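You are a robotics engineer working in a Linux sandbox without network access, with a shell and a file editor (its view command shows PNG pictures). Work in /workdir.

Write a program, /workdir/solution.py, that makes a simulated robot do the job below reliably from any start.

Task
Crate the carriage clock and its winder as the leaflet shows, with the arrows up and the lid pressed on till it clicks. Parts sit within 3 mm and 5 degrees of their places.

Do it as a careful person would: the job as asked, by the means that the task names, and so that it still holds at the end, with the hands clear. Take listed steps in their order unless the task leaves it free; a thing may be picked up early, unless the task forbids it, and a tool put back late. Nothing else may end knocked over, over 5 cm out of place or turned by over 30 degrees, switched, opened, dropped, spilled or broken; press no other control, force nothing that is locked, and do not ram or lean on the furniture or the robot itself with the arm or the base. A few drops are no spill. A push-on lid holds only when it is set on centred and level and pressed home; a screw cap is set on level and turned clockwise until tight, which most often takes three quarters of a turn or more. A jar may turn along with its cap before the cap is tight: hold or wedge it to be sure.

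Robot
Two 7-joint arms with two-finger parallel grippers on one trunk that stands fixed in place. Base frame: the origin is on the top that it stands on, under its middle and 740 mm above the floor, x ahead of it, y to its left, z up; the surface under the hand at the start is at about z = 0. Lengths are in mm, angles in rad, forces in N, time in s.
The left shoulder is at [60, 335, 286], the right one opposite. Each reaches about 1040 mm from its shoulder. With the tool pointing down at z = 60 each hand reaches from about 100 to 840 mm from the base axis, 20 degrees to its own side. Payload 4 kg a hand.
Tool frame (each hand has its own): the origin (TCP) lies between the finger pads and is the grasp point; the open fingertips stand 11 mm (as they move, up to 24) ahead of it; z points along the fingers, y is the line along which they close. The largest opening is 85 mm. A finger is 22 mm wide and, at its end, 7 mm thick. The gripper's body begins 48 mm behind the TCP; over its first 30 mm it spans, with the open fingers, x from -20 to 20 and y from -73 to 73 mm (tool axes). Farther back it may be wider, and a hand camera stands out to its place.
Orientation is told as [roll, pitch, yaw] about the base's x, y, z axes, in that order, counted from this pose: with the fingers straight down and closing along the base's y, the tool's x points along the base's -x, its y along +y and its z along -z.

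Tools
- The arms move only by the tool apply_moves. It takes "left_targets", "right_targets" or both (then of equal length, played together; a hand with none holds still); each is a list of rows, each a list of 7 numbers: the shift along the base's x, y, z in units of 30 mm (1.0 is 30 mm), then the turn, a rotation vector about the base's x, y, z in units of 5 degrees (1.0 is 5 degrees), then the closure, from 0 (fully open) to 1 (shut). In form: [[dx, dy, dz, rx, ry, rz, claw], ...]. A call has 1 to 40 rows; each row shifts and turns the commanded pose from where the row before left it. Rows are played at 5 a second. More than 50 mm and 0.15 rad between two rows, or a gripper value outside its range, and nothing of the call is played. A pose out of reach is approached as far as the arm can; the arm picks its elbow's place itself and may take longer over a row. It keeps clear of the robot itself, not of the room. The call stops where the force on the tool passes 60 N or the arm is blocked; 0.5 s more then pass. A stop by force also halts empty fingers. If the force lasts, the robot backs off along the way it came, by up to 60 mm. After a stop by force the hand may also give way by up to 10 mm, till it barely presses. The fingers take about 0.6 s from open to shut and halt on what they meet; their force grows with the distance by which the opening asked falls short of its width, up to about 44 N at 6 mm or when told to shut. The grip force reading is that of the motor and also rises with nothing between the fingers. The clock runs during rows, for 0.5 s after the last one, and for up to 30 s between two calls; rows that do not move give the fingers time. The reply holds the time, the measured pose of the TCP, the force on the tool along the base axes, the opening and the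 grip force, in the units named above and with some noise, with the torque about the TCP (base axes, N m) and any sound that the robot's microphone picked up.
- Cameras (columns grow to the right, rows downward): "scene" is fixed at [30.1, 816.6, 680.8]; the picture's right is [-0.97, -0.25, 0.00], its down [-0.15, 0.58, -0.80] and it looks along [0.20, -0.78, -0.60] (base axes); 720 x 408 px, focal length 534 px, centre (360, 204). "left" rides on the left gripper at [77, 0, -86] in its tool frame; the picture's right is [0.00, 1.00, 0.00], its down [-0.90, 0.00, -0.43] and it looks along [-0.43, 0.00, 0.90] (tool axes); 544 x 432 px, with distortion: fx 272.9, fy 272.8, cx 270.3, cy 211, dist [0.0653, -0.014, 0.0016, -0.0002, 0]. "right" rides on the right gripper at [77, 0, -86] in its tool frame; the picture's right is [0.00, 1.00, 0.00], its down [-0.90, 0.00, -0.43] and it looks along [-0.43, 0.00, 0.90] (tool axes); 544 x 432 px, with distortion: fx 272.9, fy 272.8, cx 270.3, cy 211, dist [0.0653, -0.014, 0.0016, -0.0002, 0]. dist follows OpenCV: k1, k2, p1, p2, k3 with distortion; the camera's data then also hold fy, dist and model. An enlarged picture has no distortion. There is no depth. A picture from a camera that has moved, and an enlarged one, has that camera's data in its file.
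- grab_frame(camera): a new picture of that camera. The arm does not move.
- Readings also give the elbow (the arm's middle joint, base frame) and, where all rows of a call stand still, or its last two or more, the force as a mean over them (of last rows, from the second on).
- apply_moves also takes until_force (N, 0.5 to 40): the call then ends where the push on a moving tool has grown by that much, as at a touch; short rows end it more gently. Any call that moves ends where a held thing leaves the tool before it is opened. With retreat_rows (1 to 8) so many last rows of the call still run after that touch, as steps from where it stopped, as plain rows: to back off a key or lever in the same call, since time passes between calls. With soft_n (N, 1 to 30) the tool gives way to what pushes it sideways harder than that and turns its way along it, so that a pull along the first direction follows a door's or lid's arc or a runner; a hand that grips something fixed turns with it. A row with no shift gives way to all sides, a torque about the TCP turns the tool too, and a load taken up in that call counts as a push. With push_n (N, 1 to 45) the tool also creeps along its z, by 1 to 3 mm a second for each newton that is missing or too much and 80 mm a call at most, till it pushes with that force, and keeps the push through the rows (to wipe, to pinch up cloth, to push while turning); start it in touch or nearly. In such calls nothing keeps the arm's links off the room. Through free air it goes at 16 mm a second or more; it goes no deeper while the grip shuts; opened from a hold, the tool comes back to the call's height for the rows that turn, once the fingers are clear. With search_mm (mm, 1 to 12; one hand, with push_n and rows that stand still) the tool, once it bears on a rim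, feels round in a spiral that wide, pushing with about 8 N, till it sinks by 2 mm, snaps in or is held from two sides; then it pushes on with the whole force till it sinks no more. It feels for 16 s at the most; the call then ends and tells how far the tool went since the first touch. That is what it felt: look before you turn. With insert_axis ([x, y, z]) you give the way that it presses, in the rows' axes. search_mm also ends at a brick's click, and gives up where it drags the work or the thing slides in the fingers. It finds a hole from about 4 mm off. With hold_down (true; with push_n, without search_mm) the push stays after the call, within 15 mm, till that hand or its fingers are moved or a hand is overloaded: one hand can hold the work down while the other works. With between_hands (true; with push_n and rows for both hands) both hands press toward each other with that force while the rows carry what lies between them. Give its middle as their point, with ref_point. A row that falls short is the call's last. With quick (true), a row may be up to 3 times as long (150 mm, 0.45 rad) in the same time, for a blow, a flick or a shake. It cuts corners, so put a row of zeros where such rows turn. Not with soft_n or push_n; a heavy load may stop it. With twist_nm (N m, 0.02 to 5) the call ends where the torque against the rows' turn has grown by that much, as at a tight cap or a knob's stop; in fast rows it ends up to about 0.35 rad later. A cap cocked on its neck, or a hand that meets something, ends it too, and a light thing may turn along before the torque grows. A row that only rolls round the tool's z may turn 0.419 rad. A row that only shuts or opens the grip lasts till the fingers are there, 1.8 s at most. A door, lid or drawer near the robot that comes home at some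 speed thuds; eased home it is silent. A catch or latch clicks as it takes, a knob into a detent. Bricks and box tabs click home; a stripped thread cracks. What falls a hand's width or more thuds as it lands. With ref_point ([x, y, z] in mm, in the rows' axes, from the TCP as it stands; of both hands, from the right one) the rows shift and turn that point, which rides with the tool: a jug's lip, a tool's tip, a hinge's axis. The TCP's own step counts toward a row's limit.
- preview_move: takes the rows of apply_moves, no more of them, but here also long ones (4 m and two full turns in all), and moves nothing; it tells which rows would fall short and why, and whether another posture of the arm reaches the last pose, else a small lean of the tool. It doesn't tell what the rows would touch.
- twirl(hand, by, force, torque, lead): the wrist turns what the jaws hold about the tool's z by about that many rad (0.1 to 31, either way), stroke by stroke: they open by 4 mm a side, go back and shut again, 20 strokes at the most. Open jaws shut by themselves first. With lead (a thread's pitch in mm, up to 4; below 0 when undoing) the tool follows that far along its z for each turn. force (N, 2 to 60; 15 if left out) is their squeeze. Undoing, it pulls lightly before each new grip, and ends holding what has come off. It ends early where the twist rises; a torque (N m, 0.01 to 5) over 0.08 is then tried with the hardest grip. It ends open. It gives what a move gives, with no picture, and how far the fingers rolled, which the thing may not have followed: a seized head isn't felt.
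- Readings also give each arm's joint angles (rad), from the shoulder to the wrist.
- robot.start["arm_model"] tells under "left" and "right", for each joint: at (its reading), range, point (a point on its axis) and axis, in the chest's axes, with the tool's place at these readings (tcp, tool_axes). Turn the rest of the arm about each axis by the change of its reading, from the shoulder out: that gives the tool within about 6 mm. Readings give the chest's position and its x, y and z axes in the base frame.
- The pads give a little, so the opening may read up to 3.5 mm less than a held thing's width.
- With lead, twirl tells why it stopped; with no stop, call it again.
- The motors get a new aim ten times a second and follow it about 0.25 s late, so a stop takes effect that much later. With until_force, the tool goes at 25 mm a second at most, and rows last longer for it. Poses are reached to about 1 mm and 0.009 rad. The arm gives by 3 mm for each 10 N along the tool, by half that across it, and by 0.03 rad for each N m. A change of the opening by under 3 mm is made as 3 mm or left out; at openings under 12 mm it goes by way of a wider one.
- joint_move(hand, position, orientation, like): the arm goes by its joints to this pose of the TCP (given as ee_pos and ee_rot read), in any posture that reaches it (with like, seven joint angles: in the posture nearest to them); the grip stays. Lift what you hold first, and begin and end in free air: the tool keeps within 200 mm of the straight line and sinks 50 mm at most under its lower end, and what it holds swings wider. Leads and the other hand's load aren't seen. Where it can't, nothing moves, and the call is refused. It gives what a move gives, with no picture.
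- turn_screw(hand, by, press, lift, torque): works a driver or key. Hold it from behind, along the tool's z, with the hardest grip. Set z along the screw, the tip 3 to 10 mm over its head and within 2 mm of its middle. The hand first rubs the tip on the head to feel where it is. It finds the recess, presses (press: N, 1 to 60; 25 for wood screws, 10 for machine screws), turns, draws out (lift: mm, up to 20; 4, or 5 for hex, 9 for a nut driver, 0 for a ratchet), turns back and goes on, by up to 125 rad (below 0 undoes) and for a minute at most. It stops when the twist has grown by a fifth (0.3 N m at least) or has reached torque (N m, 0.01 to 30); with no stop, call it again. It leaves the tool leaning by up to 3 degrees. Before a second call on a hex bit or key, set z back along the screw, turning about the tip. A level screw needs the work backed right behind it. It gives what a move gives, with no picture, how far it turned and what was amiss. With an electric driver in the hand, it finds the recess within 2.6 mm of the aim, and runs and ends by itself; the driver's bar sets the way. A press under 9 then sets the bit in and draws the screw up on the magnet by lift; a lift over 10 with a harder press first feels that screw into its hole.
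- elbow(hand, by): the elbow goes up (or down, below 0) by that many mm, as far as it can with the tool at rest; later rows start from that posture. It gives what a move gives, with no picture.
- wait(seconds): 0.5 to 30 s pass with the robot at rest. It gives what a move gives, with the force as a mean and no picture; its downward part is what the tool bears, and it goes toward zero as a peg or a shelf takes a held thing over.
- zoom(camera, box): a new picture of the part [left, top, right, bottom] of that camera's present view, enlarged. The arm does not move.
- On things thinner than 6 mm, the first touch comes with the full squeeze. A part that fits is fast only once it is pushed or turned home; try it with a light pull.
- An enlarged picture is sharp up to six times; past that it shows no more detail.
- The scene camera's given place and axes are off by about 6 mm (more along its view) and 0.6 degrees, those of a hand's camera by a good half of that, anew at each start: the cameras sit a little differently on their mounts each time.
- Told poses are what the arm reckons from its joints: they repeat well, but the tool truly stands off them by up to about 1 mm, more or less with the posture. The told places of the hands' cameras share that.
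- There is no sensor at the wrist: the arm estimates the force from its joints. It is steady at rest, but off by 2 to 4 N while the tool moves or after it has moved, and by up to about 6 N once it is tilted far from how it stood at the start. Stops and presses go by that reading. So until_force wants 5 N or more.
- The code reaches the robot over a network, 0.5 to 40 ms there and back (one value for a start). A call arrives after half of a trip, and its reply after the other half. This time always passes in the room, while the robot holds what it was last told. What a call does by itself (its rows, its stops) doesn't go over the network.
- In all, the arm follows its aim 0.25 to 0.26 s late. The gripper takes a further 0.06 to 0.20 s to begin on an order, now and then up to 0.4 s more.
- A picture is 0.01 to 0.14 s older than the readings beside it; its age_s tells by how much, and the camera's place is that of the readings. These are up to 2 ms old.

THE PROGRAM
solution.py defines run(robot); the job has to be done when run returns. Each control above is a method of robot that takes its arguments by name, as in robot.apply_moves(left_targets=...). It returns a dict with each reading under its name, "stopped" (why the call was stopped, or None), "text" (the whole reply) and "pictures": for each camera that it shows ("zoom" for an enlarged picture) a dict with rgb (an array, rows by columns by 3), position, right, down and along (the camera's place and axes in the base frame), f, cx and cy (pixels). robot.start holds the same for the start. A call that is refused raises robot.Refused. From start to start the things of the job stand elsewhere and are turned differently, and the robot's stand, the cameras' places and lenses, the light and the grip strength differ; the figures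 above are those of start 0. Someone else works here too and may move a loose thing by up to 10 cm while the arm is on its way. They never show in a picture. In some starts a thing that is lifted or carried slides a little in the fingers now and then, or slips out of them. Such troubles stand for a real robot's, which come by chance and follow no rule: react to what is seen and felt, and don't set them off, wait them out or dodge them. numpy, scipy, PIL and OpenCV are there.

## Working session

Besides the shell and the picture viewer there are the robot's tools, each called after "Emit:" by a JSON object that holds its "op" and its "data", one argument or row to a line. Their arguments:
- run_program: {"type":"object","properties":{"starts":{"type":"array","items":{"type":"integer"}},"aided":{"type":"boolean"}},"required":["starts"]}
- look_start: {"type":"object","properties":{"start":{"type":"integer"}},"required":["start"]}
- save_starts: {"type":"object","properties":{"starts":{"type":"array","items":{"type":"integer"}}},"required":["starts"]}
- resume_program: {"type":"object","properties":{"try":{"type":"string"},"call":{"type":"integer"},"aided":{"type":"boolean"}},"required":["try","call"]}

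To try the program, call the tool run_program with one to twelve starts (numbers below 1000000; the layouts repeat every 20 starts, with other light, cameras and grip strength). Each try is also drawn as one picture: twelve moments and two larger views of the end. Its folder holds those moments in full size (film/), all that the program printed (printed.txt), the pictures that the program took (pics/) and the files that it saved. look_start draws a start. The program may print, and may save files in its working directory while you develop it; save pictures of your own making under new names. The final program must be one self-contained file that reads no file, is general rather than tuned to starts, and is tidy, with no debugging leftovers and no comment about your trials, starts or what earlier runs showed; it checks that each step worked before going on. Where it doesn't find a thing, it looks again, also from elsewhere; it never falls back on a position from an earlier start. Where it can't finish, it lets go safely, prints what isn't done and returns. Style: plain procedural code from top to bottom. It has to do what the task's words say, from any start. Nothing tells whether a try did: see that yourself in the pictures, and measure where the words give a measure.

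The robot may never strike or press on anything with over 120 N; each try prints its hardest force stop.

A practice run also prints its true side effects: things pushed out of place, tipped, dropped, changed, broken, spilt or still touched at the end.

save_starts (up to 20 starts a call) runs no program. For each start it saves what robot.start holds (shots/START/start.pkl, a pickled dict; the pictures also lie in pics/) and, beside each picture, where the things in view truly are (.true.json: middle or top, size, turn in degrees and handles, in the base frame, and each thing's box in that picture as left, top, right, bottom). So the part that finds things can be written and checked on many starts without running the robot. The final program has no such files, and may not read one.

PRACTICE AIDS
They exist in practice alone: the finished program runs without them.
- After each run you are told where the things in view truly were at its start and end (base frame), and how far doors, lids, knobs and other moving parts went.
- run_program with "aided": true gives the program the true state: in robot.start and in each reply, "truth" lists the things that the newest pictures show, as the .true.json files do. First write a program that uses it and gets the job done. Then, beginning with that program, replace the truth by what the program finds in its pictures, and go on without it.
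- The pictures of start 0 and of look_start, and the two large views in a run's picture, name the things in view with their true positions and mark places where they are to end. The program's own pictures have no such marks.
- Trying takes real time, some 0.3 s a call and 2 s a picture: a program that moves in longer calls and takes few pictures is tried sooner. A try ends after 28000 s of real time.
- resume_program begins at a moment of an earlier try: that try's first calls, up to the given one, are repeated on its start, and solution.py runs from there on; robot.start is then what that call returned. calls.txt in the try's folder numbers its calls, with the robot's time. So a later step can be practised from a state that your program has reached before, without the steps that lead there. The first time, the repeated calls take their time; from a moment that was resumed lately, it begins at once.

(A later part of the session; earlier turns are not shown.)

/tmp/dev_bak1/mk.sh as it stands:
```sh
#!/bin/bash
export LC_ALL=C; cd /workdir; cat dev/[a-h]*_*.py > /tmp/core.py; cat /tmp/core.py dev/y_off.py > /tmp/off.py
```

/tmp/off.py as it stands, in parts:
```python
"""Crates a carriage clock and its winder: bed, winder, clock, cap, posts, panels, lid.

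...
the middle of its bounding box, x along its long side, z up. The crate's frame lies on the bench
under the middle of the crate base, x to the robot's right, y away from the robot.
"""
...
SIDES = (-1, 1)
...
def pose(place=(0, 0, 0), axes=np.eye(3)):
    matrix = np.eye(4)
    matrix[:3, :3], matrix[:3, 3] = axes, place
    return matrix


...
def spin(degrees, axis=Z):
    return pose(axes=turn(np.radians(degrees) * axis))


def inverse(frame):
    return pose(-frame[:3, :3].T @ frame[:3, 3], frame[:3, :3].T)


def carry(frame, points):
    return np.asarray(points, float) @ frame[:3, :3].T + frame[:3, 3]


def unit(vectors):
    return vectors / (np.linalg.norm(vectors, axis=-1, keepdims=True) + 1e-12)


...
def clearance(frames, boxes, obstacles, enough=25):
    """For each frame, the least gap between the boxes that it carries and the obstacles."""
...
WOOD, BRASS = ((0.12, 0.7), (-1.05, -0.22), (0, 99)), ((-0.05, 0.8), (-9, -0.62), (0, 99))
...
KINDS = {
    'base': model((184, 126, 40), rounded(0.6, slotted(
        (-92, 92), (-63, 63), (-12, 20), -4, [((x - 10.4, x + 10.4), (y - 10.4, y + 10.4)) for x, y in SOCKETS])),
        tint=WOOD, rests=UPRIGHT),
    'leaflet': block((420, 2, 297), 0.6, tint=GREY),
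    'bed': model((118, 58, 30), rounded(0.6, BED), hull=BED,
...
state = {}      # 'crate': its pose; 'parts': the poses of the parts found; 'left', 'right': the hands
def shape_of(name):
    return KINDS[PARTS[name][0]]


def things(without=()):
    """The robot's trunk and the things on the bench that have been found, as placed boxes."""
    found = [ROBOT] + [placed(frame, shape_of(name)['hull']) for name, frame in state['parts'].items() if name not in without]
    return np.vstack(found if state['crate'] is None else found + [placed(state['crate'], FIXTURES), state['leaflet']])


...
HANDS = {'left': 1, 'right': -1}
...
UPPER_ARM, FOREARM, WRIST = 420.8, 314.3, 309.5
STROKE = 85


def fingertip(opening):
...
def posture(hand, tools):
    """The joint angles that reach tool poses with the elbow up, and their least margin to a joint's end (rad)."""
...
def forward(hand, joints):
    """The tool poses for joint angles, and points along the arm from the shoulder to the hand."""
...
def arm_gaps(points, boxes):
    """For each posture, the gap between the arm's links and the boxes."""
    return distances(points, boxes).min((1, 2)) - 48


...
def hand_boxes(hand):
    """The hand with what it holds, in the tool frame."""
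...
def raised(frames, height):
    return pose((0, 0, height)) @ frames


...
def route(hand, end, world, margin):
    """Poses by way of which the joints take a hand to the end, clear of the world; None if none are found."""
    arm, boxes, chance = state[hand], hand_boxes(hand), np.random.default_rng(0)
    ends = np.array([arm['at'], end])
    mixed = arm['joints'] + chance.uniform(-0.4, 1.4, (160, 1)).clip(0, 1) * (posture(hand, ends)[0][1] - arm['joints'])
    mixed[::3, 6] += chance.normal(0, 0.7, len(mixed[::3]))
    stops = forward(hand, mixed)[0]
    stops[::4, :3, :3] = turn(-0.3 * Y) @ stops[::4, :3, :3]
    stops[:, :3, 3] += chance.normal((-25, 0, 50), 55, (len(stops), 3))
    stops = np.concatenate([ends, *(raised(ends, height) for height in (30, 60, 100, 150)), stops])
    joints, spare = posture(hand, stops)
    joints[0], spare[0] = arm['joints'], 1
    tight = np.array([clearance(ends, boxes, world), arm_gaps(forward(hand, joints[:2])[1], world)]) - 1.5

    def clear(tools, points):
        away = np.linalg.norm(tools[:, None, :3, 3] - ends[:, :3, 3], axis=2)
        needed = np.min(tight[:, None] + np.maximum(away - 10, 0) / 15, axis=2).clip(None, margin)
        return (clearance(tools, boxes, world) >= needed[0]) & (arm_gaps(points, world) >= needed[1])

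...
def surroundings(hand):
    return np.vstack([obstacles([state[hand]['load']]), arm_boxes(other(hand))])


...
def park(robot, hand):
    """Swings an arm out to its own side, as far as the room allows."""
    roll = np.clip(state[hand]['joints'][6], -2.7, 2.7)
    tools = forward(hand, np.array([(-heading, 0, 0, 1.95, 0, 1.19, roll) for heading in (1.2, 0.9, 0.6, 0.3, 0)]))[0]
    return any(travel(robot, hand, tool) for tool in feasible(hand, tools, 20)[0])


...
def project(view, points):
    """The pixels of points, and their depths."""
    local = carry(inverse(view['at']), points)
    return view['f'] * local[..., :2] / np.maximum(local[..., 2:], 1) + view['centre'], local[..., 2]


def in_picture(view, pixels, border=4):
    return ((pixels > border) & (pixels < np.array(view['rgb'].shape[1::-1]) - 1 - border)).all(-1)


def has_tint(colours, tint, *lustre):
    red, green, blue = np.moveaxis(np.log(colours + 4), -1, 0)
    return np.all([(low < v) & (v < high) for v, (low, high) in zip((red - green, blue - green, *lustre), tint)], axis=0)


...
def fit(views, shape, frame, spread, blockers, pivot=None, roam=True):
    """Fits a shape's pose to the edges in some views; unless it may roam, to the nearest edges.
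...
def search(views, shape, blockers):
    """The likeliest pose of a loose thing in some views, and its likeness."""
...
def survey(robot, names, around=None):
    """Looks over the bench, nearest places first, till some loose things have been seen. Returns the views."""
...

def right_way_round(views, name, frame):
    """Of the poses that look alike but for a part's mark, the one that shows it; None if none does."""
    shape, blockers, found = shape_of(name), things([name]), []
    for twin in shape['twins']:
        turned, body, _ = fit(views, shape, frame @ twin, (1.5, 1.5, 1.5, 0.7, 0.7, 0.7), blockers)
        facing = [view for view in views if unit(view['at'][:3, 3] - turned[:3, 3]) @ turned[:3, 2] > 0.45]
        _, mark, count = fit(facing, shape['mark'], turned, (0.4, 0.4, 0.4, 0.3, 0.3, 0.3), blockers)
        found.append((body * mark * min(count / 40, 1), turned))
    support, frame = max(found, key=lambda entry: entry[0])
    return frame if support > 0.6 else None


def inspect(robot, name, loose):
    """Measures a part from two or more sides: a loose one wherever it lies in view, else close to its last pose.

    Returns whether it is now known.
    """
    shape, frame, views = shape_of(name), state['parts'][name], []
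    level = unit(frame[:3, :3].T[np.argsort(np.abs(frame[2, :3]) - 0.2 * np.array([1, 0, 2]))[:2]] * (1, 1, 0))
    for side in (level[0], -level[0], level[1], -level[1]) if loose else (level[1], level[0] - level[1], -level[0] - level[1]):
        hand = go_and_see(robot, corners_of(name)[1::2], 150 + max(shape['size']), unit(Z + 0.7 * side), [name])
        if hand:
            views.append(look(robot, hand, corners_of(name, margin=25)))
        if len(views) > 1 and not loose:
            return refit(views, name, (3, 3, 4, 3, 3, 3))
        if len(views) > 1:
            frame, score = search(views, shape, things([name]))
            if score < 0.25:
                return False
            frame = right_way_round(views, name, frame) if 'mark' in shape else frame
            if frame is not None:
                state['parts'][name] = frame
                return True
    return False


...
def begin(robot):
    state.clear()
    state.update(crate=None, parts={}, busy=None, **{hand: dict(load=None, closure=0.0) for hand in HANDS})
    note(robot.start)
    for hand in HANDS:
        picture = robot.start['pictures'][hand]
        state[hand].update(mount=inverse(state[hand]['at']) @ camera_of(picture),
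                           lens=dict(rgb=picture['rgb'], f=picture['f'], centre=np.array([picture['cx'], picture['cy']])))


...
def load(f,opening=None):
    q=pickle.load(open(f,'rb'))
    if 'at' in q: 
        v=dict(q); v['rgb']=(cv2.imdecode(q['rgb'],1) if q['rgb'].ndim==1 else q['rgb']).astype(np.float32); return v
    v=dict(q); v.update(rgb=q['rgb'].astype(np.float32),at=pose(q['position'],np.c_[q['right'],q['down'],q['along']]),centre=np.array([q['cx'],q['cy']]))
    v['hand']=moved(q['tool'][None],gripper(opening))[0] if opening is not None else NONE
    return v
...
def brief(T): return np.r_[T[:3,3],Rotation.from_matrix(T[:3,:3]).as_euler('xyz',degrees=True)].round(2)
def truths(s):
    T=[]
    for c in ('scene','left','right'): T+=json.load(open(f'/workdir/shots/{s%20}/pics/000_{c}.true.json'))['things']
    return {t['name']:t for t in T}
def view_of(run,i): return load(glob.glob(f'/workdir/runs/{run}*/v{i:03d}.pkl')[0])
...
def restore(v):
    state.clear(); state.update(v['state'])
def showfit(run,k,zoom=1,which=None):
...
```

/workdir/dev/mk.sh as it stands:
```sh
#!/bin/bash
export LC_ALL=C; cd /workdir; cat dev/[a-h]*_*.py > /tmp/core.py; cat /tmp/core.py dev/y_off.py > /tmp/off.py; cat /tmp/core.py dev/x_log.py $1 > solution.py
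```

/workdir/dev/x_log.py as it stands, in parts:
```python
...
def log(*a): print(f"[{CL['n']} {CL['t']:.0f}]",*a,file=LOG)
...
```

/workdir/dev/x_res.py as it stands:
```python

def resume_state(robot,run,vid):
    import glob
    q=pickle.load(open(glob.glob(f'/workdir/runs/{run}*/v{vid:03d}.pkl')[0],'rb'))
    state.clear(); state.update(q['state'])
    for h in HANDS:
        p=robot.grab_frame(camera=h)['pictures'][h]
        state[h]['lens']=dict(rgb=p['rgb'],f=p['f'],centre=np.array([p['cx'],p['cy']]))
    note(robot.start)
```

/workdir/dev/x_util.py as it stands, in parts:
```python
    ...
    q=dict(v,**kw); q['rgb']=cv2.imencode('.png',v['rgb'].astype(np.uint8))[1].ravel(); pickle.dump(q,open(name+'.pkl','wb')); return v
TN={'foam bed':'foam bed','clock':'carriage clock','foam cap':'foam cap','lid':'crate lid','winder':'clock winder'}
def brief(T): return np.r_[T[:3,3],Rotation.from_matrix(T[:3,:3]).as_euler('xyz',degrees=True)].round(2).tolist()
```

```bash
cd /workdir; cat > /tmp/o1.py <<'E'
exec(open('/tmp/off.py').read())
import re
from multiprocessing import Pool
cases=[]
for f in sorted(glob.glob('/workdir/runs/0[23]*/log.txt')):
    for l in open(f):
        m=re.search(r'search \(62, 40, 72\) v(\[\d+, .*?\]) ([\d.]+) \[(.*?)\]',l)
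        if m and float(m[2])>.25: cases.append((f.split('/')[-2],eval(m[1]),np.array(m[3].split(),float)))
cases=[c for c in cases if c[0]>='025' and len(c[1])<=3]
def one(c):
    run,ids,b=c; V=[view_of(run,i) for i in ids]; restore(V[-1]); sh=KINDS['clock']
    F=state['crate']@pose(b[:3],Rotation.from_euler('xyz',b[3:],degrees=True).as_matrix()); B=things(['clock']); out=[]
    for k,tw in enumerate(sh['twins']):
        T,body,n=fit(V,sh,F@tw,(1.5,1.5,1.5,.7,.7,.7),B)
        fc=[v for v in V if unit(v['at'][:3,3]-T[:3,3])@T[:3,2]>.25]
        _,mark,cnt=fit(fc,sh['mark'],T,(.4,.4,.4,.3,.3,.3),B)
        out.append((k,body,mark,cnt,T))
    return run,ids,out,state['crate']
if __name__=='__main__':
    R=Pool(8).map(one,cases); pickle.dump(R,open('/tmp/o1.pkl','wb'))
    for run,ids,out,C in R:
        print(run,ids,' | '.join(f"{k}: {b:.2f} {m:.2f}/{c} {brief(inverse(C)@T)[3:].round().astype(int)}" for k,b,m,c,T in sorted(out,key=lambda o:-o[1])[:5]).replace('[ ','[').replace('  ',' ').replace('  ',' '))
E
nproc; time python /tmp/o1.py
```

```text
2
025_start40 [31, 32] 0: 0.72 0.81/147 [ 0 0 -177] | 1: 0.72 0.40/117 [0 0 3] | 4: 0.66 0.00/0 [180 1 3] | 5: 0.66 0.00/0 [-180 -1 -177] | 2: 0.57 0.53/66 [ 16 89 -161]
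025_start42 [38, 39] 0: 0.90 0.38/144 [ 0 0 170] | 1: 0.90 0.87/137 [ 0 0 -10] | 4: 0.89 0.00/0 [180 -1 -10] | 5: 0.89 0.00/0 [-180 1 170] | 6: 0.49 0.33/51 [12 -89 159]
025_start49 [28, 29] 0: 0.81 0.48/117 [0 0 1] | 1: 0.81 0.94/117 [ 0 0 -179] | 4: 0.68 0.00/0 [180 0 -179] | 5: 0.68 0.00/0 [-180 0 1] | 6: 0.60 0.53/51 [45 -88 -45]
030_start40 [30, 31] 0: 0.83 0.44/125 [0 0 1] | 1: 0.83 0.89/102 [ 0 0 -179] | 4: 0.75 0.00/0 [-179 -1 -178] | 5: 0.75 0.00/0 [179 1 2] | 2: 0.57 0.70/66 [-143 90 -141]
030_start42 [30, 31] 0: 0.89 0.95/102 [ 0 0 -10] | 1: 0.89 0.37/138 [ 0 0 170] | 4: 0.88 0.00/0 [180 1 170] | 5: 0.88 0.00/0 [-180 -1 -10] | 2: 0.58 0.60/51 [74 87 65]
030_start49 [28, 29] 0: 0.84 0.49/117 [0 0 1] | 1: 0.84 0.97/102 [ 0 0 -179] | 4: 0.71 0.00/0 [180 2 -179] | 5: 0.71 0.00/0 [-180 -2 1] | 2: 0.63 0.48/51 [46 88 46]
031_start43 [30, 31] 4: 0.98 0.00/0 [90 0 170] | 5: 0.98 0.00/0 [-90 0 -10] | 0: 0.77 0.52/63 [90 1 -10] | 1: 0.77 0.48/63 [-90 -1 170] | 6: 0.59 0.00/0 [ 89 0 -100]
031_start43 [30, 31, 32] 4: 0.88 0.00/0 [90 0 170] | 5: 0.88 0.00/0 [-90 0 -10] | 0: 0.69 0.24/63 [90 0 -10] | 1: 0.69 0.49/63 [-90 0 170] | 6: 0.59 0.45/69 [ 90 0 -100]
031_start43 [36, 37] 0: 0.91 0.69/48 [90 0 170] | 1: 0.91 0.94/48 [-90 0 -10] | 4: 0.78 0.00/69 [90 0 -10] | 5: 0.78 0.37/69 [-90 0 170] | 7: 0.44 0.00/0 [-90 -1 -100]
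031_start43 [36, 37, 38] 4: 0.89 0.71/63 [90 0 170] | 5: 0.89 0.94/48 [-90 0 -10] | 0: 0.77 0.01/63 [90 0 -10] | 1: 0.77 0.36/63 [-90 0 170] | 2: 0.51 0.23/69 [89 0 80]
031_start43 [41, 42] 4: 0.92 0.00/0 [90 0 170] | 5: 0.92 0.00/0 [-90 0 -10] | 0: 0.80 0.03/63 [90 0 -10] | 1: 0.80 0.50/63 [-90 0 170] | 6: 0.56 0.00/0 [ 90 0 -100]
031_start43 [41, 42, 43] 4: 0.90 0.00/0 [90 0 170] | 5: 0.90 0.00/0 [-90 0 -10] | 1: 0.81 0.50/63 [-90 0 170] | 0: 0.81 0.03/63 [90 0 -10] | 6: 0.55 0.00/0 [ 90 0 -100]
031_start46 [67, 68] 4: 0.95 0.71/63 [90 0 -65] | 5: 0.95 0.63/63 [-90 0 115] | 0: 0.84 0.00/63 [90 0 115] | 1: 0.84 0.50/63 [-90 0 -65] | 6: 0.52 0.00/0 [90 0 25]
031_start46 [73, 74] 0: 0.92 0.78/69 [90 0 90] | 1: 0.92 0.53/69 [-90 0 -90] | 4: 0.74 0.00/69 [90 0 -90] | 5: 0.74 0.22/69 [-90 0 90] | 2: 0.40 0.00/0 [90 0 180]
031_start46 [81, 82] 0: 0.87 0.72/69 [90 1 90] | 1: 0.87 0.38/69 [-90 -1 -90] | 4: 0.69 0.22/69 [90 0 -90] | 5: 0.69 0.28/54 [-90 0 90] | 3: 0.50 0.00/0 [-91 1 0]
031_start46 [81, 82, 83] 0: 0.88 0.70/69 [90 0 90] | 1: 0.88 0.24/69 [-90 0 -90] | 4: 0.64 0.22/69 [90 0 -90] | 5: 0.64 0.28/54 [-90 0 90] | 2: 0.49 0.71/75 [90 -1 180]
031_start46 [86, 87] 0: 0.92 0.87/69 [91 0 90] | 1: 0.92 0.51/69 [-91 0 -90] | 4: 0.74 0.00/69 [90 0 -90] | 5: 0.74 0.22/69 [-90 0 90] | 3: 0.41 0.00/0 [-90 0 0]
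031_start46 [94, 95] 0: 0.88 0.72/69 [90 0 90] | 1: 0.88 0.78/69 [-90 0 -90] | 4: 0.68 0.22/69 [89 0 -91] | 5: 0.68 0.43/69 [-89 0 89] | 6: 0.51 0.00/0 [90 1 0]
031_start46 [94, 95, 96] 0: 0.85 0.72/69 [90 0 90] | 1: 0.85 0.81/69 [-90 0 -90] | 4: 0.63 0.22/69 [90 0 -91] | 5: 0.63 0.28/54 [-90 0 89] | 3: 0.50 0.71/69 [-90 1 0]
031_start46 [99, 100] 4: 0.94 0.68/69 [90 0 90] | 5: 0.94 0.38/69 [-90 0 -90] | 0: 0.71 0.04/69 [89 0 -90] | 1: 0.71 0.22/69 [-89 0 90] | 7: 0.40 0.00/0 [-90 1 0]
031_start46 [107, 108] 4: 0.84 0.83/69 [90 1 90] | 5: 0.84 0.54/69 [-90 -1 -90] | 0: 0.64 0.22/69 [90 -1 -90] | 1: 0.64 0.28/54 [-90 1 90] | 2: 0.46 0.00/0 [89 1 0]
031_start46 [107, 108, 109] 0: 0.83 0.81/69 [90 0 90] | 1: 0.83 0.52/69 [-90 0 -90] | 4: 0.61 0.23/69 [90 0 -90] | 5: 0.61 0.28/54 [-90 0 90] | 3: 0.47 0.61/74 [-90 1 0]
031_start46 [112, 113] 4: 0.92 0.88/69 [90 0 90] | 5: 0.92 0.76/69 [-90 0 -90] | 0: 0.74 0.00/69 [90 0 -90] | 1: 0.74 0.22/69 [-90 0 90] | 6: 0.41 0.00/0 [90 0 180]
031_start46 [118, 119] 0: 0.90 0.73/132 [0 -1 90] | 1: 0.90 0.42/117 [ 0 1 -90] | 4: 0.88 0.00/0 [180 2 -90] | 5: 0.88 0.00/0 [-180 -2 90] | 2: 0.47 0.31/66 [-40 88 50]
031_start47 [53, 54] 0: 0.84 0.81/162 [1 -1 72] | 1: 0.84 0.43/117 [ -1 1 -108] | 4: 0.79 0.00/0 [179 1 -108] | 5: 0.79 0.00/0 [-179 -1 72] | 2: 0.41 0.54/81 [51 86 124]
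031_start51 [83, 84] 0: 0.82 0.87/162 [ 0 -19 -20] | 1: 0.82 0.35/162 [ 0 19 160] | 5: 0.78 0.00/0 [178 -19 -20] | 4: 0.78 0.00/0 [-178 19 160] | 2: 0.49 0.23/71 [-5 72 -26]
real	0m30.972s
user	0m59.688s
sys	0m1.181s
```

```bash
cd /workdir; dev/lg 031_start46 "v.112, 113" 30 | grep -v "fit #"; cat > /tmp/o2.py <<'E'
exec(open('/tmp/off.py').read())
v=view_of('031_start46',78); restore(v); C=state['crate']; h='left'; arm=state[h]
goal=C@pose((-380,0,50))@spin(89.96)
end=raised(goal,35)@inverse(arm['grip'])
print(arm['joints'],posture(h,end[None]),posture(h,arm['at'][None]),state['right']['joints'])
W=surroundings(h)
print(clearance(np.array([arm['at'],end]),hand_boxes(h),W), brief(inverse(C)@arm['at']), brief(inverse(C)@end))
j=np.linspace(arm['joints'],posture(h,end[None])[0][0],12); T,P=forward(h,j)
for t,c,a in zip(T,clearance(T,hand_boxes(h),W),arm_gaps(P,W)): print(brief(inverse(C)@t),c.round(1),a.round(1))
print(brief(C),{k:brief(inverse(C)@p)[[0,1,2,5]].round() for k,p in state['parts'].items()})
E
python /tmp/o2.py
```

```text
[338 645] search (62, 40, 72) v[112, 113] 0.62 [176.1 -20.08 33.05 89.79 0.15 -90.27] 3.0s
[338 645] inspect -> True 4.3s
[338 645] plan clock n 10 final False left w 62 o 70.0 slant 45/45 goal [-380 -0 50 0 0 89.96] 
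[348 662] pick -> True 
[354 678] lower to 56.0 F [-0.7 0.6 -1.9] o 64.5 part [-180 0.5 55.1 -0.1 -0.1 90.] 
[355 680] lower to 48.0 F [-0.2 1.6 4.7] o 64.5 part [-180.4 -0.2 50.6 0.1 -0.3 89.9] 
[357 682] move_part clock ==> lost 2.2s
[362 694] search (62, 40, 72) v[118, 119] 0.45 [-178.99 0.65 49.79 -1.23 -1.57 89.73] 3.1s
[362 694] inspect -> True 4.2s
[362 694] plan clock n 46 final True right w 40 o 62.0 slant 1/0 goal [0 0 100 0 0 0.] 
[381 730] pick -> True 
[390 744] lower to 113.7 F [-0.3 -0.9 -3.3] o 40.0 part [-0.3 0.7 114 0.1 -0 0.5] 
[392 745] lower to 107.7 F [0 -0.9 -2.2] o 40.0 part [0.3 0.8 107.4 -0.1 -2.5 0.4] 
[394 746] lower to 99.7 F [0.2 -1 -2.] o 40.0 part [-0.3 0.9 100.2 -0.1 -2.4 0.4] 
[394 746] slides_in -> True 
[ 1.27  1.12  0.05  1.03  0.2   1.76 -2.84] (array([[-1.06,  0.8 ,  0.  ,  1.8 , -0.36,  1.28, -0.27]]), array([0.76])) (array([[ 1.25,  1.12,  0.  ,  1.03,  0.24,  1.76, -2.87]]), array([0.18])) [-0.69 -0.01  0.22  1.96  0.    1.19  0.43]
[ 9.05 22.09] [186.34 -19.79  82.9  180.   -46.01 179.95] [-386.23   -0.26   90.85 -179.75   45.07 -179.99]
[ 186.21  -19.08   84.2  -179.93  -45.97  179.88] 8.3 71.3
[ 131.12   36.46   80.43 -163.38  -42.42  172.24] -14.3 44.6
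[  70.06   78.24   77.68 -151.06  -35.    168.5 ] -6.5 46.3
[   6.24  106.47   75.93 -143.14  -25.25  168.58] 4.2 4.0
[ -57.57  122.03   75.17 -138.7   -14.33  171.25] -7.7 -29.0
[-119.19  126.26   75.33 -136.93   -2.97  175.3 ] -20.1 -45.2
[-177.01  120.76   76.35 -137.47    8.31  179.74] -31.6 -39.9
[-229.97  107.18   78.13 -140.28   19.09 -176.29] -32.1 25.0
[-277.51   87.06   80.59 -145.65   28.86 -173.67] -19.4 42.4
[-319.39   61.76   83.61 -154.04   37.   -173.26] -25.5 34.7
[-355.6    32.36   87.07 -165.69   42.68 -175.57] -19.4 62.7
[-386.23   -0.26   90.85 -179.75   45.07 -179.99] 22.1 79.5
[284.66 131.05   0.     0.     0.   -89.96] {'winder': array([48.,  0., 88.,  0.]), 'post 1': array([-170.,  100.,   78.,    0.]), 'post 2': array([-235.,  100.,   78.,    0.]), 'post 3': array([-300.,  100.,   78.,    0.]), 'post 4': array([-365.,  100.,   78.,    0.]), 'far panel': array([210.,  60.,  61.,   0.]), 'near panel': array([210., 115.,  61.,   0.]), 'left panel': array([355.,  60.,  61.,   0.]), 'right panel': array([355., 115.,  61.,   0.]), 'base': array([ 0.,  0., 34.,  0.]), 'clock': array([180., -19.,  77.,  90.]), 'foam cap': array([  17., -177.,   25.,   -5.]), 'lid': array([ 315., -144.,   30.,  105.]), 'foam bed': array([ 1.,  0., 69.,  0.])}
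```

```bash
cd /workdir; python - <<'E'
p='dev/f_look.py'; s=open(p).read()
a=s.index('def right_way_round'); b=s.index('def inspect')
s=s[:a]+'''def faces(view, frame, normal):
    """How squarely a view looks at that side of a pose which has a given normal."""
    return unit(view['at'][:3, 3] - frame[:3, 3]) @ frame[:3, :3] @ normal


def dial_vote(views, frame):
    """From -1 to 1: how well the views bear out that the clock's back is of brass and its dial is not."""
    vote = 0
    for view, side in itertools.product(views, SIDES):
        pixels = project(view, carry(frame, [(x, 16.3 * side, z) for x in (-15, -5, 5, 15) for z in (-12, -2, 8, 18)]))[0]
        if faces(view, frame, side * Y) > 0.3 and in_picture(view, pixels).all():
            vote += side * (2 * has_tint(view['rgb'][tuple(pixels.astype(int).T[::-1])], BRASS).mean() - 1)
    return np.clip(vote, -1, 1)


def right_way_round(views, name, frame):
    """Of the poses in which a part looks nearly alike, the one that the views show; None if they leave doubt."""
    shape, blockers, found = shape_of(name), things([name]), []
    for twin in shape['twins']:
        turned, body, _ = fit(views, shape, frame @ twin, (1.5, 1.5, 1.5, 0.7, 0.7, 0.7), blockers)
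        facing = [view for view in views if faces(view, turned, Z) > 0.45]
        _, mark, count = fit(facing, shape['mark'], turned, (0.4, 0.4, 0.4, 0.3, 0.3, 0.3), blockers)
        vote = dial_vote(views, turned) if name == 'clock' else 0
        found.append((body + (mark - 0.55) * min(count / 40, 1) + 0.3 * vote, turned))
    (second, _), (best, frame) = sorted(found, key=lambda entry: entry[0])[-2:]
    return frame if best > max(0.95, second + 0.08) else None


'''+s[b:]
open(p,'w').write(s)
E
bash dev/mk.sh; cat > /tmp/o1.py <<'E'
exec(open('/tmp/off.py').read())
import re
from multiprocessing import Pool
cases=[]
for f in sorted(glob.glob('/workdir/runs/0[23]*/log.txt')):
    for l in open(f):
        m=re.search(r'search \((62, 40, 72|118, 58, 30)\) v(\[\d+, .*?\]) ([\d.]+) \[(.*?)\]',l)
        if m and float(m[3])>.25: cases.append((f.split('/')[-2],'clock' if m[1][0]=='6' else 'foam bed',eval(m[2]),np.array(m[4].split(),float)))
cases=[c for c in cases if c[0]>='024' and len(c[2])<=2]
def one(c):
    run,name,ids,b=c; V=[view_of(run,i) for i in ids]; restore(V[-1]); shape=shape_of(name)
    F=state['crate']@pose(b[:3],Rotation.from_euler('xyz',b[3:],degrees=True).as_matrix()); B=things([name]); out=[]
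    for k,tw in enumerate(shape['twins']):
        T,body,n=fit(V,shape,F@tw,(1.5,1.5,1.5,.7,.7,.7),B)
        fc=[v for v in V if faces(v,T,Z)>.45]
        _,mark,cnt=fit(fc,shape['mark'],T,(.4,.4,.4,.3,.3,.3),B)
        vote=dial_vote(V,T) if name=='clock' else 0
        out.append((body+(mark-.55)*min(cnt/40,1)+.3*vote,body,mark,vote,T))
    return run,name,ids,out,state['crate']
if __name__=='__main__':
    R=Pool(2).map(one,cases)
    for run,name,ids,out,C in sorted(R,key=lambda r:r[1]):
        print(run,name[-3:],ids,' | '.join(f"{k:.2f}: {b:.2f} {m:.2f} {c:.1f} {brief(inverse(C)@T)[3:].round().astype(int)}" for k,b,m,c,T in sorted(out,key=lambda o:-o[0])[:2]).replace('[ ','[').replace('  ',' ').replace('  ',' '))
E
python /tmp/o1.py
```

```text
024_start40 ock [54, 55] 1.17: 0.82 0.90 0.0 [ 0 -2 -179] | 0.77: 0.77 0.00 0.0 [-180 -2 -178]
024_start42 ock [32, 33] 1.18: 0.91 0.83 0.0 [ 0 0 -10] | 0.85: 0.85 0.00 0.0 [180 -1 -10]
024_start49 ock [31, 32] 1.14: 0.87 0.82 0.0 [ 0 0 -179] | 0.76: 0.87 0.44 0.0 [0 0 1]
025_start40 ock [31, 32] 0.98: 0.72 0.81 0.0 [ 0 0 -177] | 0.66: 0.66 0.00 0.0 [180 1 3]
025_start42 ock [38, 39] 1.22: 0.90 0.87 0.0 [ 0 0 -10] | 0.89: 0.89 0.00 0.0 [180 -1 -10]
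025_start49 ock [28, 29] 1.20: 0.81 0.94 0.0 [ 0 0 -179] | 0.74: 0.81 0.48 0.0 [0 0 1]
030_start40 ock [30, 31] 1.18: 0.83 0.89 0.0 [ 0 0 -179] | 0.75: 0.75 0.00 0.0 [-179 -1 -178]
030_start42 ock [30, 31] 1.30: 0.89 0.95 0.0 [ 0 0 -10] | 0.88: 0.88 0.00 0.0 [180 1 170]
030_start49 ock [28, 29] 1.26: 0.84 0.97 0.0 [ 0 0 -179] | 0.78: 0.84 0.49 0.0 [0 0 1]
031_start43 ock [30, 31] 1.28: 0.98 0.00 1.0 [-90 0 -10] | 1.07: 0.77 0.00 1.0 [-90 -1 170]
031_start43 ock [36, 37] 1.21: 0.91 0.00 1.0 [-90 0 -10] | 0.91: 0.78 0.37 1.0 [-90 0 170]
031_start43 ock [41, 42] 1.22: 0.92 0.00 1.0 [-90 0 -10] | 1.04: 0.80 0.50 1.0 [-90 0 170]
031_start46 ock [67, 68] 1.41: 0.95 0.71 1.0 [90 0 -65] | 0.82: 0.52 0.00 1.0 [90 0 25]
031_start46 ock [73, 74] 1.45: 0.92 0.78 1.0 [90 0 90] | 0.70: 0.40 0.00 1.0 [90 0 180]
031_start46 ock [81, 82] 1.17: 0.87 0.00 1.0 [90 1 90] | 0.99: 0.69 0.00 1.0 [90 0 -90]
031_start46 ock [86, 87] 1.53: 0.92 0.87 1.0 [91 0 90] | 0.71: 0.41 0.00 1.0 [90 0 180]
031_start46 ock [94, 95] 1.18: 0.88 0.00 1.0 [90 0 90] | 0.98: 0.68 0.00 1.0 [89 0 -91]
031_start46 ock [99, 100] 1.37: 0.94 0.68 1.0 [90 0 90] | 0.70: 0.40 0.00 1.0 [90 -1 180]
031_start46 ock [107, 108] 1.14: 0.84 0.00 1.0 [90 1 90] | 0.94: 0.64 0.00 1.0 [90 -1 -90]
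031_start46 ock [112, 113] 1.55: 0.92 0.88 1.0 [90 0 90] | 0.82: 0.92 0.76 -1.0 [-90 0 -90]
031_start46 ock [118, 119] 1.09: 0.90 0.73 0.0 [0 -1 90] | 0.88: 0.88 0.00 0.0 [180 2 -90]
031_start47 ock [53, 54] 1.10: 0.84 0.81 0.0 [1 -1 72] | 0.79: 0.79 0.00 0.0 [179 1 -108]
031_start51 ock [83, 84] 1.44: 0.82 0.87 1.0 [ 0 -19 -20] | 1.08: 0.78 0.00 1.0 [-178 19 160]
024_start40 bed [10, 11] 1.45: 1.00 1.00 0.0 [0 0 0] | 0.45: 1.00 0.00 0.0 [ 0 0 180]
024_start42 bed [8, 9] 1.44: 0.99 1.00 0.0 [ 0 0 -144] | 0.44: 0.99 0.00 0.0 [0 0 36]
024_start49 bed [7, 8] 1.45: 1.00 1.00 0.0 [0 0 86] | 0.45: 1.00 0.00 0.0 [ 0 0 -94]
025_start40 bed [10, 11] 1.45: 1.00 1.00 0.0 [0 0 0] | 0.45: 1.00 0.00 0.0 [ 0 0 180]
025_start42 bed [8, 9] 1.15: 0.81 0.89 0.0 [ 0 0 -144] | 0.26: 0.81 0.00 0.0 [0 0 36]
025_start42 bed [17, 18] 1.44: 0.99 1.00 0.0 [ 0 0 151] | 0.44: 0.99 0.00 0.0 [ 0 0 -29]
025_start49 bed [7, 8] 1.45: 1.00 1.00 0.0 [0 -1 86] | 0.45: 1.00 0.00 0.0 [ 0 1 -94]
030_start40 bed [9, 10] 1.45: 1.00 1.00 0.0 [0 0 0] | 0.45: 1.00 0.00 0.0 [ 0 0 180]
030_start42 bed [9, 10] 1.45: 1.00 1.00 0.0 [ 0 0 -143] | 0.45: 1.00 0.00 0.0 [0 0 37]
030_start49 bed [7, 8] 1.45: 1.00 1.00 0.0 [-1 0 86] | 0.45: 1.00 0.00 0.0 [ 1 0 -94]
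031_start43 bed [9, 10] 1.45: 1.00 1.00 0.0 [0 -1 0] | 0.45: 1.00 0.00 0.0 [ 0 1 180]
031_start46 bed [8, 9] 1.45: 1.00 1.00 0.0 [0 0 2] | 0.45: 1.00 0.00 0.0 [ 0 0 -178]
031_start46 bed [17, 18] 1.45: 1.00 1.00 0.0 [0 0 2] | 0.45: 1.00 0.00 0.0 [ 0 0 -178]
031_start46 bed [31, 32] 1.41: 0.96 1.00 0.0 [0 0 2] | 0.41: 0.96 0.00 0.0 [ 0 0 -178]
031_start47 bed [8, 9] 1.45: 1.00 1.00 0.0 [0 0 13] | 0.45: 1.00 0.00 0.0 [ 0 0 -167]
031_start47 bed [16, 17] 1.45: 1.00 1.00 0.0 [0 0 11] | 0.45: 1.00 0.00 0.0 [ 0 0 -169]
031_start47 bed [24, 25] 1.45: 1.00 1.00 0.0 [0 0 12] | 0.45: 1.00 0.00 0.0 [ 0 0 -168]
031_start47 bed [32, 33] 1.45: 1.00 1.00 0.0 [0 0 10] | 0.45: 1.00 0.00 0.0 [ 0 0 -170]
031_start51 bed [10, 11] 1.36: 0.91 1.00 0.0 [0 0 -3] | 0.36: 0.91 0.00 0.0 [ 0 0 177]
031_start51 bed [18, 19] 1.44: 0.99 1.00 0.0 [0 0 -3] | 0.44: 0.99 0.00 0.0 [ 0 0 177]
031_start51 bed [25, 26] 1.12: 0.83 0.85 0.0 [0 0 -2] | 0.83: 0.83 0.00 0.0 [ 0 0 178]
031_start51 bed [33, 34] 1.45: 1.00 1.00 0.0 [0 0 -3] | 0.45: 1.00 0.00 0.0 [ 0 0 177]
031_start51 bed [42, 43] 1.33: 0.89 0.99 0.0 [-1 0 -3] | 0.34: 0.89 0.00 0.0 [ 1 0 177]
031_start51 bed [50, 51] 1.45: 1.00 1.00 0.0 [0 0 -3] | 0.45: 1.00 0.00 0.0 [ 0 0 177]
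```

```bash
cd /workdir; python - <<'E'
p='dev/d_arm.py'; s=open(p).read()
s=s.replace('''STROKE = 85
''','''STROKE = 85
TUCKED = np.array([0, 0, 0, 1.95, 0, 1.19, 0])      # joint angles with the elbow over the shoulder and the hand high
''')
s=s.replace('''    arm, boxes, chance = state[hand], hand_boxes(hand), np.random.default_rng(0)
''','''    arm, boxes, chance = state[hand], hand_boxes(hand), state['chance']
''')
s=s.replace('''(160, 1)).clip(0, 1) * (posture(hand, ends)[0][1] - arm['joints'])
    mixed[::3, 6] += chance.normal(0, 0.7, len(mixed[::3]))
''','''(200, 1)).clip(0, 1) * (posture(hand, ends)[0][1] - arm['joints'])
    mixed[::3, 6] += chance.normal(0, 0.7, len(mixed[::3]))
    mixed[120:, 1:6] += chance.uniform(0.2, 1, (80, 1)) * (TUCKED - mixed[120:])[:, 1:6]
''')
s=s.replace('''    stops[:, :3, 3] += chance.normal((-25, 0, 50), 55, (len(stops), 3))
''','''    stops[:120, :3, 3] += chance.normal((-25, 0, 50), 55, (120, 3))
''')
s=s.replace("np.array([(-heading, 0, 0, 1.95, 0, 1.19, roll) for heading in (1.2, 0.9, 0.6, 0.3, 0)])","TUCKED + [(-heading, 0, 0, 0, 0, 0, roll) for heading in (1.2, 0.9, 0.6, 0.3, 0)]")
open(p,'w').write(s)
p='dev/f_look.py'; s=open(p).read()
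s=s.replace("state.update(crate=None, parts={}, busy=None, **{hand: dict(load=None, closure=0.0) for hand in HANDS})","state.update({hand: dict(load=None, closure=0.0) for hand in HANDS})\n    state.update(crate=None, parts={}, busy=None, chance=np.random.default_rng(0))")
open(p,'w').write(s)
p='dev/y_off.py'; s=open(p).read()
s=s.replace("state.clear(); state.update(v['state'])","state.clear(); state.update(v['state']); state.setdefault('chance',np.random.default_rng(0))")
open(p,'w').write(s)
p='dev/x_res.py'; s=open(p).read()
s=s.replace("state.clear(); state.update(q['state'])","state.clear(); state.update(q['state']); state.setdefault('chance',np.random.default_rng(0))")
open(p,'w').write(s)
E
bash dev/mk.sh; cat >> /tmp/o2.py <<'E'
for m in (15,7,15,7,15,7):
    t=time.time(); r=route(h,end,W,m); print(m,None if r is None else [brief(inverse(C)@x)[:3].round() for x in r],round(time.time()-t,1))
E
python /tmp/o2.py | tail -6; python - <<'E'
import sys; sys.argv=['x']
exec(open('/tmp/off.py').read())
S=pickle.load(open('/workdir/dev/survey.pkl','rb')); print(S.keys())
for n in range(20):
    T=truths(n); b=np.array(T['crate base']['centre']); C=pose((*b[:2],0))@spin(-90)
    print(n,b[:2],' | '.join(f"{k[:5]} {carry(inverse(C),T[k]['centre']).round().astype(int)} y{T[k]['yaw']:.0f} t{T[k]['tilt']:.0f}" for k in('foam bed','carriage clock','foam cap','crate lid')).replace('  ',' ').replace('  ',' '))
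E
```

```text
15 None 1.9
7 [array([145., -55., 161.]), array([-129.,   99.,  232.]), array([-283.,  -10.,  262.]), array([-386.,   -0.,   91.])] 1.5
15 None 1.6
7 None 1.9
15 None 1.6
7 None 1.7
dict_keys([21, 23, 25, 26, 27, 30, 31, 33, 34, 35, 38, 39])
0 [285.  30.] foam [-210 5 29] y-90 t0 | carri [-383 145 50] y91 t0 | foam [ 22 -133 26] y36 t0 | crate [363 -60 31] y-139 t0
1 [ 335. -220.] foam [-208 -29 29] y-125 t0 | carri [-433 96 50] y-34 t0 | foam [-185 -187 20] y-34 t10 | crate [ 267 -117 31] y48 t0
2 [335.  80.] foam [-226 11 29] y126 t0 | carri [-302 150 50] y-100 t0 | foam [ -75 -138 26] y99 t0 | crate [303 -96 31] y-135 t0
3 [335.  30.] foam [-210 5 29] y-90 t0 | carri [-357 216 20] y-100 t90 | foam [-106 -171 22] y-169 t13 | crate [308 -57 31] y165 t0
4 [335.  80.] foam [-210 5 29] y-90 t0 | carri [-313 -1 50] y157 t0 | foam [-123 -127 26] y-97 t0 | crate [374 -54 31] y-86 t0
5 [285.  30.] foam [-226 -12 29] y50 t0 | carri [-508 44 20] y-13 t90 | foam [-135 -190 20] y128 t10 | crate [361 -71 31] y-64 t0
6 [285. 130.] foam [-202 20 29] y-88 t0 | carri [-499 -30 20] y-155 t90 | foam [ 19 -176 20] y85 t16 | crate [ 315 -144 31] y-165 t0
7 [335. -20.] foam [-221 34 29] y-77 t0 | carri [-343 -24 50] y-17 t0 | foam [ -48 -163 23] y-90 t26 | crate [322 -96 31] y115 t0
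8 [335.  80.] foam [-179 -6 29] y93 t0 | carri [-370 -28 50] y103 t0 | foam [-153 -166 23] y-146 t14 | crate [ 273 -116 31] y-174 t0
9 [285. 130.] foam [-178 -16 29] y-4 t0 | carri [-285 26 50] y90 t0 | foam [ 46 -153 26] y-104 t0 | crate [ 308 -150 31] y20 t0
10 [335. 180.] foam [-227 25 29] y110 t0 | carri [-340 51 50] y104 t0 | foam [-189 -143 26] y-102 t0 | crate [ 324 -120 31] y48 t0
11 [335. 130.] foam [ 19 139 29] y-93 t0 | carri [-469 37 44] y-110 t19 | foam [-116 -163 24] y14 t15 | crate [353 -90 31] y141 t0
12 [335. -20.] foam [-175 -6 29] y150 t0 | carri [-417 54 50] y5 t0 | foam [-208 -151 26] y16 t0 | crate [286 -67 31] y-168 t0
13 [335. -20.] foam [-59 124 29] y89 t0 | carri [-260 53 50] y90 t0 | foam [ -18 -175 20] y90 t17 | crate [308 -78 31] y-42 t0
14 [335. -20.] foam [-227 -8 29] y0 t0 | carri [-324 213 20] y77 t90 | foam [-150 -145 26] y-70 t0 | crate [ 330 -104 31] y-16 t0
15 [ 335. -320.] foam [-210 5 29] y-90 t0 | carri [-324 -30 50] y21 t0 | foam [-198 -193 19] y175 t10 | crate [ 257 -140 31] y75 t0
16 [335. -20.] foam [-181 -21 29] y-17 t0 | carri [-306 152 50] y-112 t0 | foam [ 77 -150 26] y-155 t0 | crate [ 284 -105 31] y175 t0
17 [335.  80.] foam [-210 5 29] y-90 t0 | carri [-404 50 50] y-97 t0 | foam [-177 -160 24] y-180 t19 | crate [380 -56 31] y-104 t0
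18 [335. 180.] foam [-210 5 29] y-90 t0 | carri [-501 99 20] y-154 t90 | foam [ -59 -123 26] y-111 t0 | crate [ 328 -122 31] y-46 t0
19 [285.  30.] foam [-203 -23 29] y29 t0 | carri [-437 181 43] y-175 t18 | foam [-168 -182 21] y138 t11 | crate [309 -81 31] y106 t0
```

```bash
cd /workdir; cat > /tmp/o3.py <<'E'
exec(open('/tmp/o2.py').read().split("print(arm['joints']")[0])
W=surroundings(h); boxes=hand_boxes(h)
for H in (0,30,60,100,150):
    for nm,e in (('s',arm['at']),('e',end)):
        T=raised(e,H)[None]; j,m=posture(h,T); print(nm,H,j[0],m.round(2),clearance(T,boxes,W).round(1),arm_gaps(forward(h,j)[1],W).round(1))
for hd in np.arange(1.25,-1.1,-.25):
    j=(TUCKED+[hd,0,0,0,0,0,-1.5])[None]; T,P=forward(h,j); print(round(hd,2),T[0,:3,3].round(),clearance(T,boxes,W).round(1),arm_gaps(P,W).round(1))
import cProfile; cProfile.run("route(h,end,W,7)",sort='cumtime',filename='/tmp/prof'); import pstats; pstats.Stats('/tmp/prof').sort_stats('cumtime').print_stats(8)
E
python /tmp/o3.py | cut -c1-150
```

```text
s 0 [ 1.25  1.12  0.    1.03  0.24  1.76 -2.87] [0.18] [9.] [73.]
e 0 [-1.06  0.8   0.    1.8  -0.36  1.28 -0.27] [0.76] [22.1] [79.5]
s 30 [ 1.25  1.07  0.    1.02  0.24  1.81 -2.85] [0.2] [9.1] [77.9]
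e 30 [-1.06  0.74  0.    1.79 -0.36  1.35 -0.29] [0.69] [25.] [80.4]
s 60 [ 1.25  1.03  0.    1.01  0.24  1.87 -2.84] [0.17] [25.] [79.9]
e 60 [-1.06  0.68  0.    1.77 -0.35  1.42 -0.32] [0.62] [25.] [81.8]
s 100 [ 1.25  0.99  0.    0.98  0.25  1.94 -2.82] [0.1] [25.] [83.5]
e 100 [-1.06  0.61  0.    1.74 -0.35  1.51 -0.35] [0.53] [25.] [84.]
s 150 [ 1.25  0.94  0.    0.91  0.26  2.05 -2.79] [-0.01] [25.] [85.1]
e 150 [-1.06  0.53  0.    1.68 -0.35  1.64 -0.4 ] [0.4] [25.] [87.2]
1.25 [152.  52. 281.] [25.] [76.2]
1.0 [218.  84. 281.] [25.] [92.7]
0.75 [274. 131. 281.] [25.] [43.]
0.5 [317. 190. 281.] [25.] [12.9]
0.25 [343. 258. 281.] [25.] [3.9]
0.0 [352. 330. 281.] [25.] [3.5]
-0.25 [343. 402. 281.] [25.] [3.8]
-0.5 [317. 470. 281.] [25.] [12.8]
-0.75 [274. 529. 281.] [25.] [42.8]
-1.0 [218. 576. 281.] [25.] [92.4]
Fri Dec 25 18:01:47 2026    /tmp/prof

         352822 function calls (352305 primitive calls) in 1.862 seconds

   Ordered by: cumulative time
   List reduced from 215 to 8 due to restriction <8>

   ncalls  tottime  percall  cumtime  percall filename:lineno(function)
        1    0.000    0.000    1.862    1.862 {built-in method builtins.exec}
        1    0.000    0.000    1.862    1.862 <string>:1(<module>)
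        1    0.038    0.038    1.862    1.862 <string>:443(route)
      373    0.008    0.000    1.306    0.004 <string>:458(clear)
      374    0.177    0.000    0.989    0.003 <string>:99(clearance)
      748    0.079    0.000    0.596    0.001 <string>:92(distances)
      748    0.038    0.000    0.516    0.001 {built-in method builtins.sum}
     2992    0.470    0.000    0.478    0.000 <string>:95(<genexpr>)
```

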